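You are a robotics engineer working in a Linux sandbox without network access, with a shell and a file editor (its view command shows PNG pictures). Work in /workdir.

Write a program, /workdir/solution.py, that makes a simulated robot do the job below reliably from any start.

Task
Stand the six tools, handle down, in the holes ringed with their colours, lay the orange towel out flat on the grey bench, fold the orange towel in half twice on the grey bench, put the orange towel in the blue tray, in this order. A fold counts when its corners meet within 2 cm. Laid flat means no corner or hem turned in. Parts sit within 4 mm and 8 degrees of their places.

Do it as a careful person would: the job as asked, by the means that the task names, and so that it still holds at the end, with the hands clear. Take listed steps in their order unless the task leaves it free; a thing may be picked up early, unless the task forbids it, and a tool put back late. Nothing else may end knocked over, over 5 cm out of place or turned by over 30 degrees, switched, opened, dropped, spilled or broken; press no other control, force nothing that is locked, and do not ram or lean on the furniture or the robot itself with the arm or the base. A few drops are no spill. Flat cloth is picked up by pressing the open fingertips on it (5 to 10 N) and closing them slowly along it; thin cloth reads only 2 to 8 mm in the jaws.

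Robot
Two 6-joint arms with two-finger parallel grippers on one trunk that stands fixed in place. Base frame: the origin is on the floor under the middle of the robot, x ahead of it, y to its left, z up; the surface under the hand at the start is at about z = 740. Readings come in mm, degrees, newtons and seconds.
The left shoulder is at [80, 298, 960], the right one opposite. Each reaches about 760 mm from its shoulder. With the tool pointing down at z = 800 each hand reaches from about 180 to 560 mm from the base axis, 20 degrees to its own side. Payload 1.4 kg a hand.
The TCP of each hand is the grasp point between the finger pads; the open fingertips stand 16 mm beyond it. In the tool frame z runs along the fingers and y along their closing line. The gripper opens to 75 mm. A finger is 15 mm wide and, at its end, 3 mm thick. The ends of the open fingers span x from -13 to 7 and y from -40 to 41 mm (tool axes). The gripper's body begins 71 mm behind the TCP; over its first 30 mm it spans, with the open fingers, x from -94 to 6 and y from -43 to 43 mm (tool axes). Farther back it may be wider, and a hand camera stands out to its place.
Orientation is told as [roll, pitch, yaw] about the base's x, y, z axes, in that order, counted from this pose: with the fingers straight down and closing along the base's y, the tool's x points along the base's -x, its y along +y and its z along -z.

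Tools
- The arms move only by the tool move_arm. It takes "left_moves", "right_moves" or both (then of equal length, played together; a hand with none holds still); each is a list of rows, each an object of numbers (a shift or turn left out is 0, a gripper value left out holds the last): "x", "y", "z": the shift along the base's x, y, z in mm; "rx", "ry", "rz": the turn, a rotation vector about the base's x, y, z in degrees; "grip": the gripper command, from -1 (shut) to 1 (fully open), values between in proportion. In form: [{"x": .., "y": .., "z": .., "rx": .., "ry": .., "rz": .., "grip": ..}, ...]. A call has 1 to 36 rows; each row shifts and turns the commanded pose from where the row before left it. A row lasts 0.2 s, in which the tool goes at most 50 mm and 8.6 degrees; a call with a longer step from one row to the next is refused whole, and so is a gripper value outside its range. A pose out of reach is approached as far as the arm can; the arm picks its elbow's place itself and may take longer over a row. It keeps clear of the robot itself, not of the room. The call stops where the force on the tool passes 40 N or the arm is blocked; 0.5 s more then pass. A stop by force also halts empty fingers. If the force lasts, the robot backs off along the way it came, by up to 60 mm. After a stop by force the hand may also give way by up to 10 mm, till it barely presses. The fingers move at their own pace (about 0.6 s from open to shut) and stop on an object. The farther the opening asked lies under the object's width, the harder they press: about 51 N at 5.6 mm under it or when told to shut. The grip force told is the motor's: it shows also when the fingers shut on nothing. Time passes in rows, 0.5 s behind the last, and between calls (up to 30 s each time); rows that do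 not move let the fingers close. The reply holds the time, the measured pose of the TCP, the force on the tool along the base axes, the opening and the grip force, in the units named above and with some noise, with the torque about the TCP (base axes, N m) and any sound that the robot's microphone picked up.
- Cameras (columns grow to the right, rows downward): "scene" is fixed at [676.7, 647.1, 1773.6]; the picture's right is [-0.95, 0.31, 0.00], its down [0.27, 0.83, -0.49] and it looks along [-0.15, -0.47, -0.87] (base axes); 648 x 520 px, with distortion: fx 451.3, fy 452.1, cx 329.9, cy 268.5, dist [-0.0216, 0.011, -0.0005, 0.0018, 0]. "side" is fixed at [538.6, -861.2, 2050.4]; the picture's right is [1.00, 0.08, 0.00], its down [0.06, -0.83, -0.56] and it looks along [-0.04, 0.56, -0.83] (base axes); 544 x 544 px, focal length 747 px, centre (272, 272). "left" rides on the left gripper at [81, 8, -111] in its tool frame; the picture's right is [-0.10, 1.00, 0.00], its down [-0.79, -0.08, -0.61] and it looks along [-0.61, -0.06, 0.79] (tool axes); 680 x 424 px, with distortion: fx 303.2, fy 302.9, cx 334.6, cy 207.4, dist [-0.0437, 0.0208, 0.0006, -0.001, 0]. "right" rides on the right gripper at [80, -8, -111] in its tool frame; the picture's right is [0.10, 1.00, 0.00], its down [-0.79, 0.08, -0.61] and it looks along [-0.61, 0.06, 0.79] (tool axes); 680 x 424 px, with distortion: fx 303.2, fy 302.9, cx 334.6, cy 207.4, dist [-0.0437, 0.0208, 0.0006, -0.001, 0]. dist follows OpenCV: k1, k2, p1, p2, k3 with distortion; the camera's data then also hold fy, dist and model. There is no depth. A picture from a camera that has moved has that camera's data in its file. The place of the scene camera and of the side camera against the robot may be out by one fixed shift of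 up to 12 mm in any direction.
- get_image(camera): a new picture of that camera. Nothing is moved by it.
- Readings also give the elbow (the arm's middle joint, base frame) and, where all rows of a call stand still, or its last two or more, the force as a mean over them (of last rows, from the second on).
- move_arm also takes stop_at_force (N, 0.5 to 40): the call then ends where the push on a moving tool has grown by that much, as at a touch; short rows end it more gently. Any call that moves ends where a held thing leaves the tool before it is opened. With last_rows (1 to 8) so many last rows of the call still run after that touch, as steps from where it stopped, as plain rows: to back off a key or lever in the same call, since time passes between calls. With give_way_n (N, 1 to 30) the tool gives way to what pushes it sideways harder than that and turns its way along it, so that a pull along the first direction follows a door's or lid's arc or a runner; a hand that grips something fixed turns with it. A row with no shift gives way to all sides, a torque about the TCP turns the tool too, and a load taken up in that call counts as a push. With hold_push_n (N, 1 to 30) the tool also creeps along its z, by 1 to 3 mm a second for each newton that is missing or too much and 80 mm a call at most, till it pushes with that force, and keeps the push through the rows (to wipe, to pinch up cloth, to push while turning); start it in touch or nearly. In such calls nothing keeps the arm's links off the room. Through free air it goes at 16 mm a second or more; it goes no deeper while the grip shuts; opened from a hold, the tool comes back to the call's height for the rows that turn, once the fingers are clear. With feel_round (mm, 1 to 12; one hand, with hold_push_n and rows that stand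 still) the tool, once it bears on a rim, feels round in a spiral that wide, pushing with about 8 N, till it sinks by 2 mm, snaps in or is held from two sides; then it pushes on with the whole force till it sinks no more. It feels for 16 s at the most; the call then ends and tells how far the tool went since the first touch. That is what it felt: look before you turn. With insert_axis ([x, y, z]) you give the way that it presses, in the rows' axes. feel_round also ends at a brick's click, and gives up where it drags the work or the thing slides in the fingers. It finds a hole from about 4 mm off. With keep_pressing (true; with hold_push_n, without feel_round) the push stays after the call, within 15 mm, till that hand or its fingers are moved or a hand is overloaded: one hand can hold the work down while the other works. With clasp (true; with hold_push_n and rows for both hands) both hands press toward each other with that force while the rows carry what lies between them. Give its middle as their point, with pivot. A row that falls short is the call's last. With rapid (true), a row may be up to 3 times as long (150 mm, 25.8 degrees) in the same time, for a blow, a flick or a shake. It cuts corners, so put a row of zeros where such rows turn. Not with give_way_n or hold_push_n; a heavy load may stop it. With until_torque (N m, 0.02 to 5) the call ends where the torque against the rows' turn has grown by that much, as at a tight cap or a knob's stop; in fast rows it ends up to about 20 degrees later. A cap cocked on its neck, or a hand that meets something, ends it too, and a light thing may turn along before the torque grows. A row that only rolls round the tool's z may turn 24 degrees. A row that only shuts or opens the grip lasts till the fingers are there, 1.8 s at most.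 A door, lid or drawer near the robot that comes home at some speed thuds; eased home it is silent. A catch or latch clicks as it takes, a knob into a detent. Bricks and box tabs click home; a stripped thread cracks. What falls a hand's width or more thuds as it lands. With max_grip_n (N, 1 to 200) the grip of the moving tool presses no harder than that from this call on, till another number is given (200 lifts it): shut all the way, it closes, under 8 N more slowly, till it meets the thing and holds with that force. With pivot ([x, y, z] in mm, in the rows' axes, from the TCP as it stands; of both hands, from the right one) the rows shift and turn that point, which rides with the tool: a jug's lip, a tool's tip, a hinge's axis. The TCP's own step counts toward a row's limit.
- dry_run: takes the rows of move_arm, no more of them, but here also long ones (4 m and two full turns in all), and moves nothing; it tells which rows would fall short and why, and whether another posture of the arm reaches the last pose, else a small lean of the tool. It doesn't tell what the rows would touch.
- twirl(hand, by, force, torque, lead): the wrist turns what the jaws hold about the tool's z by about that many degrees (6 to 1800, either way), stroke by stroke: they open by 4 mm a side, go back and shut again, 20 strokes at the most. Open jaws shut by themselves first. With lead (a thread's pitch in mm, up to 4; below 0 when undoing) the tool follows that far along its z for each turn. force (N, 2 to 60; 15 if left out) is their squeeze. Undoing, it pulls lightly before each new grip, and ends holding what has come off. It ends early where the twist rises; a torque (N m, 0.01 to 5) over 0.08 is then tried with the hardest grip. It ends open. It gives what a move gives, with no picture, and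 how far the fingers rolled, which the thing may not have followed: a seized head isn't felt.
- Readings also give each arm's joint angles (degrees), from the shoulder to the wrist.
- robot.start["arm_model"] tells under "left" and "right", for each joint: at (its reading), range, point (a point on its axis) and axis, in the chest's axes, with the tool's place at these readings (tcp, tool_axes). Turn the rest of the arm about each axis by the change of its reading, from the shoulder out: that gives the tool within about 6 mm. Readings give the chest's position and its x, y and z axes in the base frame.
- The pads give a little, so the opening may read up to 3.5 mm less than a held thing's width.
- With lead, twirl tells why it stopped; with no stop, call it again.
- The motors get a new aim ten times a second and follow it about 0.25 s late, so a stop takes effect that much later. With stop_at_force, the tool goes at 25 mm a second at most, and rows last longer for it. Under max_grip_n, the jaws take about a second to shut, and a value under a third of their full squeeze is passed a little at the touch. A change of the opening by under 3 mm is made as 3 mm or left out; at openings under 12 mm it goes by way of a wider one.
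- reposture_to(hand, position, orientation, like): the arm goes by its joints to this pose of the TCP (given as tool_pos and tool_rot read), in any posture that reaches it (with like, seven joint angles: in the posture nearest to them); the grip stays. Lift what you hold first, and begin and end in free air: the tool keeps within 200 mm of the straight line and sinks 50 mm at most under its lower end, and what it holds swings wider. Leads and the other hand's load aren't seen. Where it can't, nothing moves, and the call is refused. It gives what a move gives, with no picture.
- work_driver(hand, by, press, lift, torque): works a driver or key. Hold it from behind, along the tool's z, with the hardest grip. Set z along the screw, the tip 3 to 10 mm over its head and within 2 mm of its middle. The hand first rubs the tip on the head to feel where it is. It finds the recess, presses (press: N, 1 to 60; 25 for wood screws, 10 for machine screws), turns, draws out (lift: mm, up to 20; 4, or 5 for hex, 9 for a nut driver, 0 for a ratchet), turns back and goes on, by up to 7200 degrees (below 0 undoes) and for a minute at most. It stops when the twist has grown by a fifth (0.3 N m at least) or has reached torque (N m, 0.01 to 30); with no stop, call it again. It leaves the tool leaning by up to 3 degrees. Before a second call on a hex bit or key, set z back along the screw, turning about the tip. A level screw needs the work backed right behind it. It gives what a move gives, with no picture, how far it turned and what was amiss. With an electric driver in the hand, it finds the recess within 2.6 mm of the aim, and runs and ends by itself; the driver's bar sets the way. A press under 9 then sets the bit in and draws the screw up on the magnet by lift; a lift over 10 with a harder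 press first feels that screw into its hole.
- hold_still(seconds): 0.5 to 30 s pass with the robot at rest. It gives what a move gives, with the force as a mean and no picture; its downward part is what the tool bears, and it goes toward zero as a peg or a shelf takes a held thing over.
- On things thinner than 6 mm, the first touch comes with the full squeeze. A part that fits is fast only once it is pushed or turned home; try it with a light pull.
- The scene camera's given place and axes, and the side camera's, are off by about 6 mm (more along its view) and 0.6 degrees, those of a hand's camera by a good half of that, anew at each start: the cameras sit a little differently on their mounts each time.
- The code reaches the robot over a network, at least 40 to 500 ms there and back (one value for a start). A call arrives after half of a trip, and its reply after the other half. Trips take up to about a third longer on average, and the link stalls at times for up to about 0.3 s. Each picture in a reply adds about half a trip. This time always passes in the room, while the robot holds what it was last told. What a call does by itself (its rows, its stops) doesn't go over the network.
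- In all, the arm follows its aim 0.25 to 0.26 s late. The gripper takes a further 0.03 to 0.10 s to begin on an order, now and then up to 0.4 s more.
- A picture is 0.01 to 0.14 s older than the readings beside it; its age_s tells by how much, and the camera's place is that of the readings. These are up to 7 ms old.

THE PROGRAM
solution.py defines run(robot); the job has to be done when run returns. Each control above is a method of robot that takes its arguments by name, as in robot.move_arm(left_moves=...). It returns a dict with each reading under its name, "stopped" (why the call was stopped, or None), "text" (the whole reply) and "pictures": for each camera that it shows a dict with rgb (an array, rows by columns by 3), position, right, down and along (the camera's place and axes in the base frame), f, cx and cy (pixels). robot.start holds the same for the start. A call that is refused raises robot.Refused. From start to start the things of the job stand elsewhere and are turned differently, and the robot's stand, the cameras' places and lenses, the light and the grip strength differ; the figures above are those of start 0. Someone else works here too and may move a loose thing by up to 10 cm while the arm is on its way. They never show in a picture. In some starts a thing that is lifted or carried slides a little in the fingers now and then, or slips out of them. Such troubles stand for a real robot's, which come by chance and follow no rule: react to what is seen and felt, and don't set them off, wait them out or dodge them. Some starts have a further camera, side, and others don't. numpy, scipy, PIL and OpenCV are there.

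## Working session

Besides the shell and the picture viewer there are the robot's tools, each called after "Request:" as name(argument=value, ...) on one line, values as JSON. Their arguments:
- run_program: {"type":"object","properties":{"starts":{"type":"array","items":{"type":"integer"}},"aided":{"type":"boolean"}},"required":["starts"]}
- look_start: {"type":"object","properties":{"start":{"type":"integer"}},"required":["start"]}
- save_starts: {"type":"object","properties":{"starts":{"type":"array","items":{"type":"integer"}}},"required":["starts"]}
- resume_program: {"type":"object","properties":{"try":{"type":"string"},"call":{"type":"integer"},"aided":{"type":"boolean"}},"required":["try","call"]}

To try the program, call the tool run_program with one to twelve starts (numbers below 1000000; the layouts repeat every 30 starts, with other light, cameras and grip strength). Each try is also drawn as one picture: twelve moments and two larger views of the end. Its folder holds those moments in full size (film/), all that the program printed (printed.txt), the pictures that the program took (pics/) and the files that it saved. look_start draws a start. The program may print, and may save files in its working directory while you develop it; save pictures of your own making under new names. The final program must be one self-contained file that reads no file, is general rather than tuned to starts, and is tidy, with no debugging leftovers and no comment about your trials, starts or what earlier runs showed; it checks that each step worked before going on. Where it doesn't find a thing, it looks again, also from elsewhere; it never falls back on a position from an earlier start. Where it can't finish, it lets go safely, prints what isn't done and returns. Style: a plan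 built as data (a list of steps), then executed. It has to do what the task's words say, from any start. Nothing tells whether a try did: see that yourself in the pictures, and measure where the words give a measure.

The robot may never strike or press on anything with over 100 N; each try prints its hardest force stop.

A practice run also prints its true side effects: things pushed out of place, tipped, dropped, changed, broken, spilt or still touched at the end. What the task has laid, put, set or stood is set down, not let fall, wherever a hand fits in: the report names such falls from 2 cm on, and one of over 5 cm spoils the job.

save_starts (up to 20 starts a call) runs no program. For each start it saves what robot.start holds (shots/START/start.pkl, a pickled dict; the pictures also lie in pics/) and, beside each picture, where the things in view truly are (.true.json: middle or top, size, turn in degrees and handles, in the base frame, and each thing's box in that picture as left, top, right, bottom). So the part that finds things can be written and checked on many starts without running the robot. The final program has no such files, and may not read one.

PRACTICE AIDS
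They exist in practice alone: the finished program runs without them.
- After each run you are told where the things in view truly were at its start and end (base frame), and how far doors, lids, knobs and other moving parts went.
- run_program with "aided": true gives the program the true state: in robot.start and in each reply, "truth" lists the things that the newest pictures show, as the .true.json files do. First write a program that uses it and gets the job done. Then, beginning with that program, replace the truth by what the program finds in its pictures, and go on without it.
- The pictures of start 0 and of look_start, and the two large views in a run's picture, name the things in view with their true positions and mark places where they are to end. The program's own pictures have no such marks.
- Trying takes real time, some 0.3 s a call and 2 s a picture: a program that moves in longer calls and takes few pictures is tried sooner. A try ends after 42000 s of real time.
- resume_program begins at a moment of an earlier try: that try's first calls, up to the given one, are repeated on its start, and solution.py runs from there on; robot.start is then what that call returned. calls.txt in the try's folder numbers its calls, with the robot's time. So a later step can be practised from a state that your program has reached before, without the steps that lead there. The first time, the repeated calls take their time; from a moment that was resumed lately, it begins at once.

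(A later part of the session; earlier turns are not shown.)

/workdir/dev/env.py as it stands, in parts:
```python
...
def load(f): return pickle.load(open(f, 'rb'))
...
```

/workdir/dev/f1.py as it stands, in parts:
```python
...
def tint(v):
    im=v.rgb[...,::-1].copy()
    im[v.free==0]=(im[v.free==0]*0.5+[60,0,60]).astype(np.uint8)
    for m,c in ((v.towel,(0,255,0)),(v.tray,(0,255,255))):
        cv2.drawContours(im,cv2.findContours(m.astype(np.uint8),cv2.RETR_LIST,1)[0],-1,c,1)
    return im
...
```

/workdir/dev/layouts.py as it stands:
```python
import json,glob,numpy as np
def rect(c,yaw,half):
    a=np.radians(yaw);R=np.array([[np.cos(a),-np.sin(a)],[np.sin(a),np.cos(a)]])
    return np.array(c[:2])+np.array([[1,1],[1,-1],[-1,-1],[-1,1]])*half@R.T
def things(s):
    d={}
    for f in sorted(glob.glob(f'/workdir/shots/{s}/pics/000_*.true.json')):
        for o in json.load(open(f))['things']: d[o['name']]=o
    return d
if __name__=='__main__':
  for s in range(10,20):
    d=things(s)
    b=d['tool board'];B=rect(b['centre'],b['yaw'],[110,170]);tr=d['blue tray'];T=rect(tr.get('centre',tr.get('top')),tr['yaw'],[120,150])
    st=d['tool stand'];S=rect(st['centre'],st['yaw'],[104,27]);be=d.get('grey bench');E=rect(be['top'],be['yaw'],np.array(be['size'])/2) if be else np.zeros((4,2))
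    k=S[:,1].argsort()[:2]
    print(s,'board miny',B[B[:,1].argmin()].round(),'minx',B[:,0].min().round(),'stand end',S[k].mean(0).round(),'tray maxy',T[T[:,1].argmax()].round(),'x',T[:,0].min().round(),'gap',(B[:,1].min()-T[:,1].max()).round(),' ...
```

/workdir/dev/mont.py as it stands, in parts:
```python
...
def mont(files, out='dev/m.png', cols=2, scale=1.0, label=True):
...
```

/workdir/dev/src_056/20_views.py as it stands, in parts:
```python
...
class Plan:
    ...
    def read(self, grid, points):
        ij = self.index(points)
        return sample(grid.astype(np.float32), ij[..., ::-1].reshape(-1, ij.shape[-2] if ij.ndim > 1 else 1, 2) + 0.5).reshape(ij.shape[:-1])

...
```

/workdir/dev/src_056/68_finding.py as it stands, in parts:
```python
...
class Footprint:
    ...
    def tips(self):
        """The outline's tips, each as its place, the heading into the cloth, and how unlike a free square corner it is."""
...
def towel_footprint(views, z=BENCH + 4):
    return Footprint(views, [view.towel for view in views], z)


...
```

```bash
cd /workdir/dev; sed -n 40,85p ../runs/056_start36/log.txt | cut -c1-330; echo; grep -n -B12 -A3 "not in view" ../runs/056_start47/log.txt | cut -c1-300; echo; tail -22 ../runs/056_start42/log.txt | cut -c1-300; ls ../runs/056_start36/*.pkl | head -30
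```

```text
 117.7 #49    travel 70 0 42.05 60.05
 124.4 #51   tip left [578.  82. 740.] -135.37 0.8 seen [568. 100. 740.] -100.1 0.32 | [[568,98,745],[409,-38,743],[285,-163,932],[452,-187,744]] 0.4
 124.4 #51    travel 70 0 50.11 68.11
 136.2 #57   low [ 4.3 -3.4  9.4] [-1.  -0.3  1.9]
 139.9 #58   shut [1.9 1.7 3.7] [-5.7  2.8  5.1] 4.5 | [[564,74,748],[415,-28,742],[284,-164,932],[447,-189,744]] 0.4
 139.9 #58    carry {'l': '-10/22/27/79'}
 141.5 #59    carry {'l': '-4/11/22/66 0/7/12/106 0/15/7/113 0/32/20/134', 'r': '-24/0/14/165 0/7/14/169 0/15/9/167 0/32/21/177'}
 146.4 #60    carry {'l': '0/32/22/131', 'r': '0/32/22/179'}
 148.7 #61   stretch 470 459.81 4.5 [ 5.4 -2.2  2.8] 2.9 [5.3 1.8 2.6] | [[532,214,1036],[518,112,881],[531,-244,1044],[545,-103,798]] 0.22
 148.7 #61    carry {'l': '0/40/26/103', 'r': '0/40/28/172'}
 151.5 #62   hang 4.3 2.9 | [[590,205,1034],[582,116,868],[590,-238,1040],[587,-109,790]] 0.24
 151.5 #62    carry {'l': '0/32/27/102 0/24/23/105 0/7/7/113 0/0/8/94 0/0/20/100 0/0/31/108', 'r': '0/24/7/157 0/15/7/165 0/7/8/169 0/0/9/157 0/0/21/125 0/0/32/90'}
 154.5 #63   thrown 3.0 7 [ 99.1 198.6 117.2] [  98.7 -250.6  117.6] | [[358,207,857],[361,103,743],[360,-240,860],[412,-65,743]] 0.29
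 154.5 #63    carry {'l': '0/0/43/63', 'r': '0/0/42/58'}
 156.9 #68   flaps left [([436, -142], 0.38), ([418, -84], 0.8)] | [[285,221,815],[345,112,743],[288,-222,816],[408,-57,744]] 0.43
 156.9 #68    carry {'l': '0/0/41/98 0/0/50/49'}
 164.2 #70    carry {'l': '0/0/29/126'}
 166.3 #71    travel 70 0 18.8 36.8
 172.4 #73 TROUBLE the towel is not in view | [[308,162,793],[337,105,743],[287,-222,816],[408,-57,744]] 0.5
 172.4 #73    carry {'r': '0/32/23/24 16/61/16/27 15/61/35/69 15/61/35/11'}
 180.8 #75    carry {'r': '11/76/26/78'}
 182.9 #76    travel 270 140 -3.62 -77.93
 190.9 #81    tray rs [ 511.7 -311.9] -0.49 [256. 296. 240. 336.] 0.99
 190.9 #81 workplace [262.   10.7] 187.72 -190.17
 190.9 #81   slab [[183, 30], [380, -195], [484, -24], [237, 222]] [199. 300. 199. 349.] 0.39 lack [12.9 77.8 43.9 24.1] creased 17256.0 | [[308,163,793],[337,105,743],[449,34,774],[408,-57,744]] 0.35
 190.9 #81 UNFLAT open 0.35 top 793.0 pairs [ 65. 191. 242. 133. 177. 100.] by height [[0, 0, 743], [71, -162, 744], [112, -71, 774], [-29, 58, 793]] tray ([511.0, -317.0, 755.0], -91.0)
 190.9 #81   slab [[183, 30], [380, -195], [484, -24], [237, 222]] [199. 300. 199. 349.] 0.39 lack [12.9 77.8 43.9 24.1] creased 0.0 | [[308,163,793],[337,105,743],[449,34,774],[408,-57,744]] 0.35
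 190.9 #81   hem [280. 222. 740.] [264. -62. 740.] 284.45 [ 7.2 14.6] 0.09 0.25 30.0 43368.0
 190.9 #81   hem [280. 222. 740.] [240. -28. 740.] 253.18 [13.  39.8] 0.09 0.8 30.0 43368.0
 190.9 #81   hem [244. 186. 740.] [264. -62. 740.] 248.81 [36.4 22.5] 0.8 0.25 3.2 43368.0
 190.9 #81    travel 270 140 -49.13 -78.15
 199.5 #82   REPLY {'right hand out of reach, approached as far as the arm can': 'row 11 (row 11: the arm would meet the other arm; short by 8.0 mm and 1.0 degrees)'}
 199.5 #82 TROUBLE refused it found no way there; nothing moved
 201.1 #83   REPLY {'right hand out of reach, approached as far as the arm can': 'row 1 (row 1: the arm would meet the other arm; short by 36.0 mm and 4.0 degrees)'}
 201.1 #83 TROUBLE refused it found no way there; nothing moved
 202.6 #84   REPLY {'right hand out of reach, approached as far as the arm can': 'row 1 (row 1: the arm would meet the other arm; short by 44.0 mm and 5.0 degrees)'}
 202.6 #84 TROUBLE refused it found no way there; nothing moved
 204.3 #85   REPLY {'right hand out of reach, approached as far as the arm can': 'row 1 (row 1: the arm would meet the other arm; short by 48.0 mm and 4.0 degrees)'}
 204.3 #85 TROUBLE refused it found no way there; nothing moved
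 205.9 #86   REPLY {'right hand out of reach, approached as far as the arm can': 'row 1 (row 1: the arm would meet the other arm; short by 39.0 mm and 2.0 degrees)'}
 205.9 #86 TROUBLE refused it found no way there; nothing moved
 207.4 #87   REPLY {'right hand out of reach, approached as far as the arm can': 'row 1 (row 1: the arm would meet the other arm; short by 34.0 mm and 2.0 degrees)'}
 207.4 #87 TROUBLE refused it found no way there; nothing moved
 207.4 #87 TROUBLE an arm does not get through | [[308,163,793],[337,105,743],[449,34,774],[408,-57,744]] 0.35
 207.4 #87    travel 70 0 0.0 -13.63
 212.8 #88    travel 70 0 0.0 12.63

115- 278.5 #140   shut [ 3.1 -2.  -0.9] [5.7 3.1 3.9] 4.4 | [[263,164,880],[271,94,743],[489,-49,745],[372,-74,743]] 0.32
116- 278.5 #140    carry {'r': '64/8/28/81'}
117- 279.5 #141    carry {'l': '33/0/18/102 16/0/11/82 0/7/11/73 0/24/24/93 0/32/20/133', 'r': '42/5/23/102 21/2/15/119 0/7/16/169 0/15/12/174 0/32/24/182'}
118- 284.4 #142    carry {'l': '0/32/23/118', 'r': '0/24/7/170'}
119- 286.2 #143   stretch 380 373.37 3.1 [ 5.4 -2.5  2.6] 4.4 [-6.1 -0.1 -4.4] | [[560,115,997],[513,47,830],[506,-252,1043],[460,-187,792]] 0.26
120- 286.2 #143    carry {'l': '0/31/25/115', 'r': '0/24/8/171'}
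121- 288.1 #144   stretch 470 450.32 3.4 [ 4.9 -3.6  2.2] 4.4 [ 1.5  2.7 -0.8] | [[562,133,1008],[520,33,861],[507,-290,1046],[496,-163,820]] 0.21
122- 288.1 #144    carry {'l': '0/40/30/127', 'r': '0/32/12/162'}
123- 290.7 #145   hang 3.1 4.4 | [[619,128,1001],[580,39,842],[566,-285,1034],[550,-169,799]] 0.2
124- 290.7 #145    carry {'l': '0/24/10/93 0/15/9/66 0/7/10/44 0/0/10/46 0/0/22/41 0/0/32/42', 'r': '0/24/14/170 0/15/12/174 0/7/12/176 0/0/12/157 0/0/23/125 0/0/33/90'}
125- 293.2 #146   thrown 2.5 7 [100.4 193.  114.8] [ 101.2 -245.9  122.9] | [[367,132,803],[379,47,743],[340,-283,867],[352,-195,743]] 0.24
126- 293.2 #146    carry {'l': '0/0/39/51', 'r': '0/0/39/45'}
127: 295.4 #151 TROUBLE the towel is not in view | [[307,185,775],[382,91,743],[269,-221,818],[333,-149,744]] 0.34
128- 295.4 #151    carry {'l': '0/1/46/69 0/1/42/88 0/0/53/38', 'r': '0/1/43/52 0/1/43/72 0/0/43/38'}
129- 300.3 #153    carry {'l': '0/0/30/106', 'r': '0/0/31/107'}
130- 302.1 #154    travel 70 0 83.53 101.53

 386.1 #187   slab [[275, 92], [240, -83], [538, -148], [572, 36]] [305. 179. 302. 189.] 0.81 lack [2.4 5.6 4.9 7. ] creased 1856.0 | [[288,91,766],[563,28,752],[558,-3,743],[277,70,743]] 0.47
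 386.1 #187 UNFLAT open 0.47 top 768.0 pairs [282. 286.  24.  31. 289. 290.] by height [[0, 0, 743], [281, -73, 743], [286, -42, 752], [11, 21, 766]] tray ([415.0, -370.0, 755.0], -91.0)
 386.1 #187   slab [[275, 92], [240, -83], [538, -148], [572, 36]] [305. 179. 302. 189.] 0.81 lack [2.4 5.6 4.9 7. ] creased 0.0 | [[288,91,766],[563,28,752],[558,-3,743],[277,70,743]] 0.47
 386.1 #187    travel 70 0 50.25 68.25
 401.2 #192   low [-0.6 -1.1  3.9] [ 0.5 -0.7  5.9]
 404.8 #193   shut [-0.4 -0.5  3.3] [-2.9 -2.   7.5] 6.8 | [[278,77,772],[550,26,752],[546,-5,743],[270,69,743]] 0.42
 404.8 #193    carry {'r': '-53/0/27/82'}
 406.2 #194    travel 70 0 49.54 67.54
 410.6 #195    carry {'r': '-52/0/26/140 -51/0/7/167 -50/15/14/177 -50/24/6/186 -50/40/10/193'}
 415.8 #196    carry {'r': '-50/48/10/193'}
 418.4 #197   hang 75.0 4.4 | [[323,-48,1132],[410,-131,967],[431,-164,885],[340,-158,985]] 0.14
 418.4 #197    carry {'r': '-50/55/25/193 -50/64/35/191 -50/64/18/183 -50/64/22/184 -50/56/32/189 -50/40/19/187 -50/24/10/183 -50/15/7/183'}
 421.2 #198   thrown 2.8 9 [179.9 -41.  279.5] | [[333,-23,950],[456,-116,768],[401,-162,743],[368,-123,780]] 0.15
 421.2 #198    carry {'r': '-49/10/13/190 -49/5/15/173 -50/0/17/114'}
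 424.2 #199    travel 70 0 139.81 157.81
 429.2 #203   trail [ 273.9 -193.6  931.8] [ 468. -164.  740.] -145.21 0.8 196.32 | [[205,-108,859],[407,-140,770],[383,-177,743],[315,-185,743]] 0.18
 429.2 #203    travel 70 0 17.86 35.86
 435.7 #205   tip left [ 468. -164.  740.] -145.21 0.8 seen [ 484. -170.  740.] -158.19 0.12 | [[205,-108,858],[407,-140,770],[383,-177,743],[315,-185,743]] 0.18
 442.5 #209   low [ 1.7 -3.1  7.4] [-0.2  0.1  2.5]
 446.0 #210   shut [ 2.6 -0.7  2.8] [ 3.7 -3.2  5.4] 0.0 | [[206,-106,858],[405,-137,768],[381,-175,743],[314,-186,743]] 0.18
 446.0 #210 TROUBLE the towel is not in the left hand | [[206,-106,858],[405,-137,768],[381,-175,743],[314,-186,743]] 0.18
 446.0 #210 TROUBLE the right hand has no room or reach there | [[206,-106,858],[405,-137,768],[381,-175,743],[314,-186,743]] 0.18
../runs/056_start36/cp_29.pkl
../runs/056_start36/d001_over.pkl
../runs/056_start36/d002_tip.pkl
../runs/056_start36/d003_trail.pkl
../runs/056_start36/d004_tip.pkl
../runs/056_start36/d005_tips.pkl
../runs/056_start36/d006_tip.pkl
../runs/056_start36/d007_over.pkl
../runs/056_start36/d008_trail.pkl
../runs/056_start36/d009_tip.pkl
../runs/056_start36/d010_trail.pkl
../runs/056_start36/d011_tip.pkl
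../runs/056_start36/d012_tips.pkl
../runs/056_start36/d013_tip.pkl
../runs/056_start36/d014_over.pkl
../runs/056_start36/d015_tip.pkl
../runs/056_start36/d016_tip.pkl
../runs/056_start36/d017_over.pkl
../runs/056_start36/d018_tip.pkl
../runs/056_start36/d019_tip.pkl
../runs/056_start36/d020_over.pkl
../runs/056_start36/d021_after.pkl
```

```bash
cd /workdir/dev; ls ../runs/056_start47/*tips*; cat > /tmp/a.py <<'E'
exec(open('/workdir/dev/f1.py').read().split("if __name__")[0])
ims=[]
for f in ['/workdir/runs/056_start36/d006_tip.pkl','/workdir/runs/056_start36/d005_tips.pkl',sorted(glob.glob('/workdir/runs/056_start47/*tips.pkl'))[1],glob.glob('/workdir/runs/056_start44/*intray.pkl')[0]]:
    vs=load(f)
    for v in vs[:3]: ims.append(cv2.resize(tint(v),(680,424)))
    fp=towel_footprint(vs); print(f,fp.area,len(fp.cells) and fp.cells.mean(0))
mont(ims,'/workdir/dev/m.png',3,0.75)
E
python3 /tmp/a.py
```

```text
../runs/056_start47/d005_tips.pkl
../runs/056_start47/d013_tips.pkl
../runs/056_start47/d017_tips.pkl
/workdir/runs/056_start36/d006_tip.pkl 41728.0 [ 209.5 -195.4]
/workdir/runs/056_start36/d005_tips.pkl 49108.0 [314.4 -19.5]
/workdir/runs/056_start47/d013_tips.pkl 31112.0 [296.   12.6]
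/workdir/runs/056_start44/d034_intray.pkl 47908.0 [ 361.6 -437.2]
```

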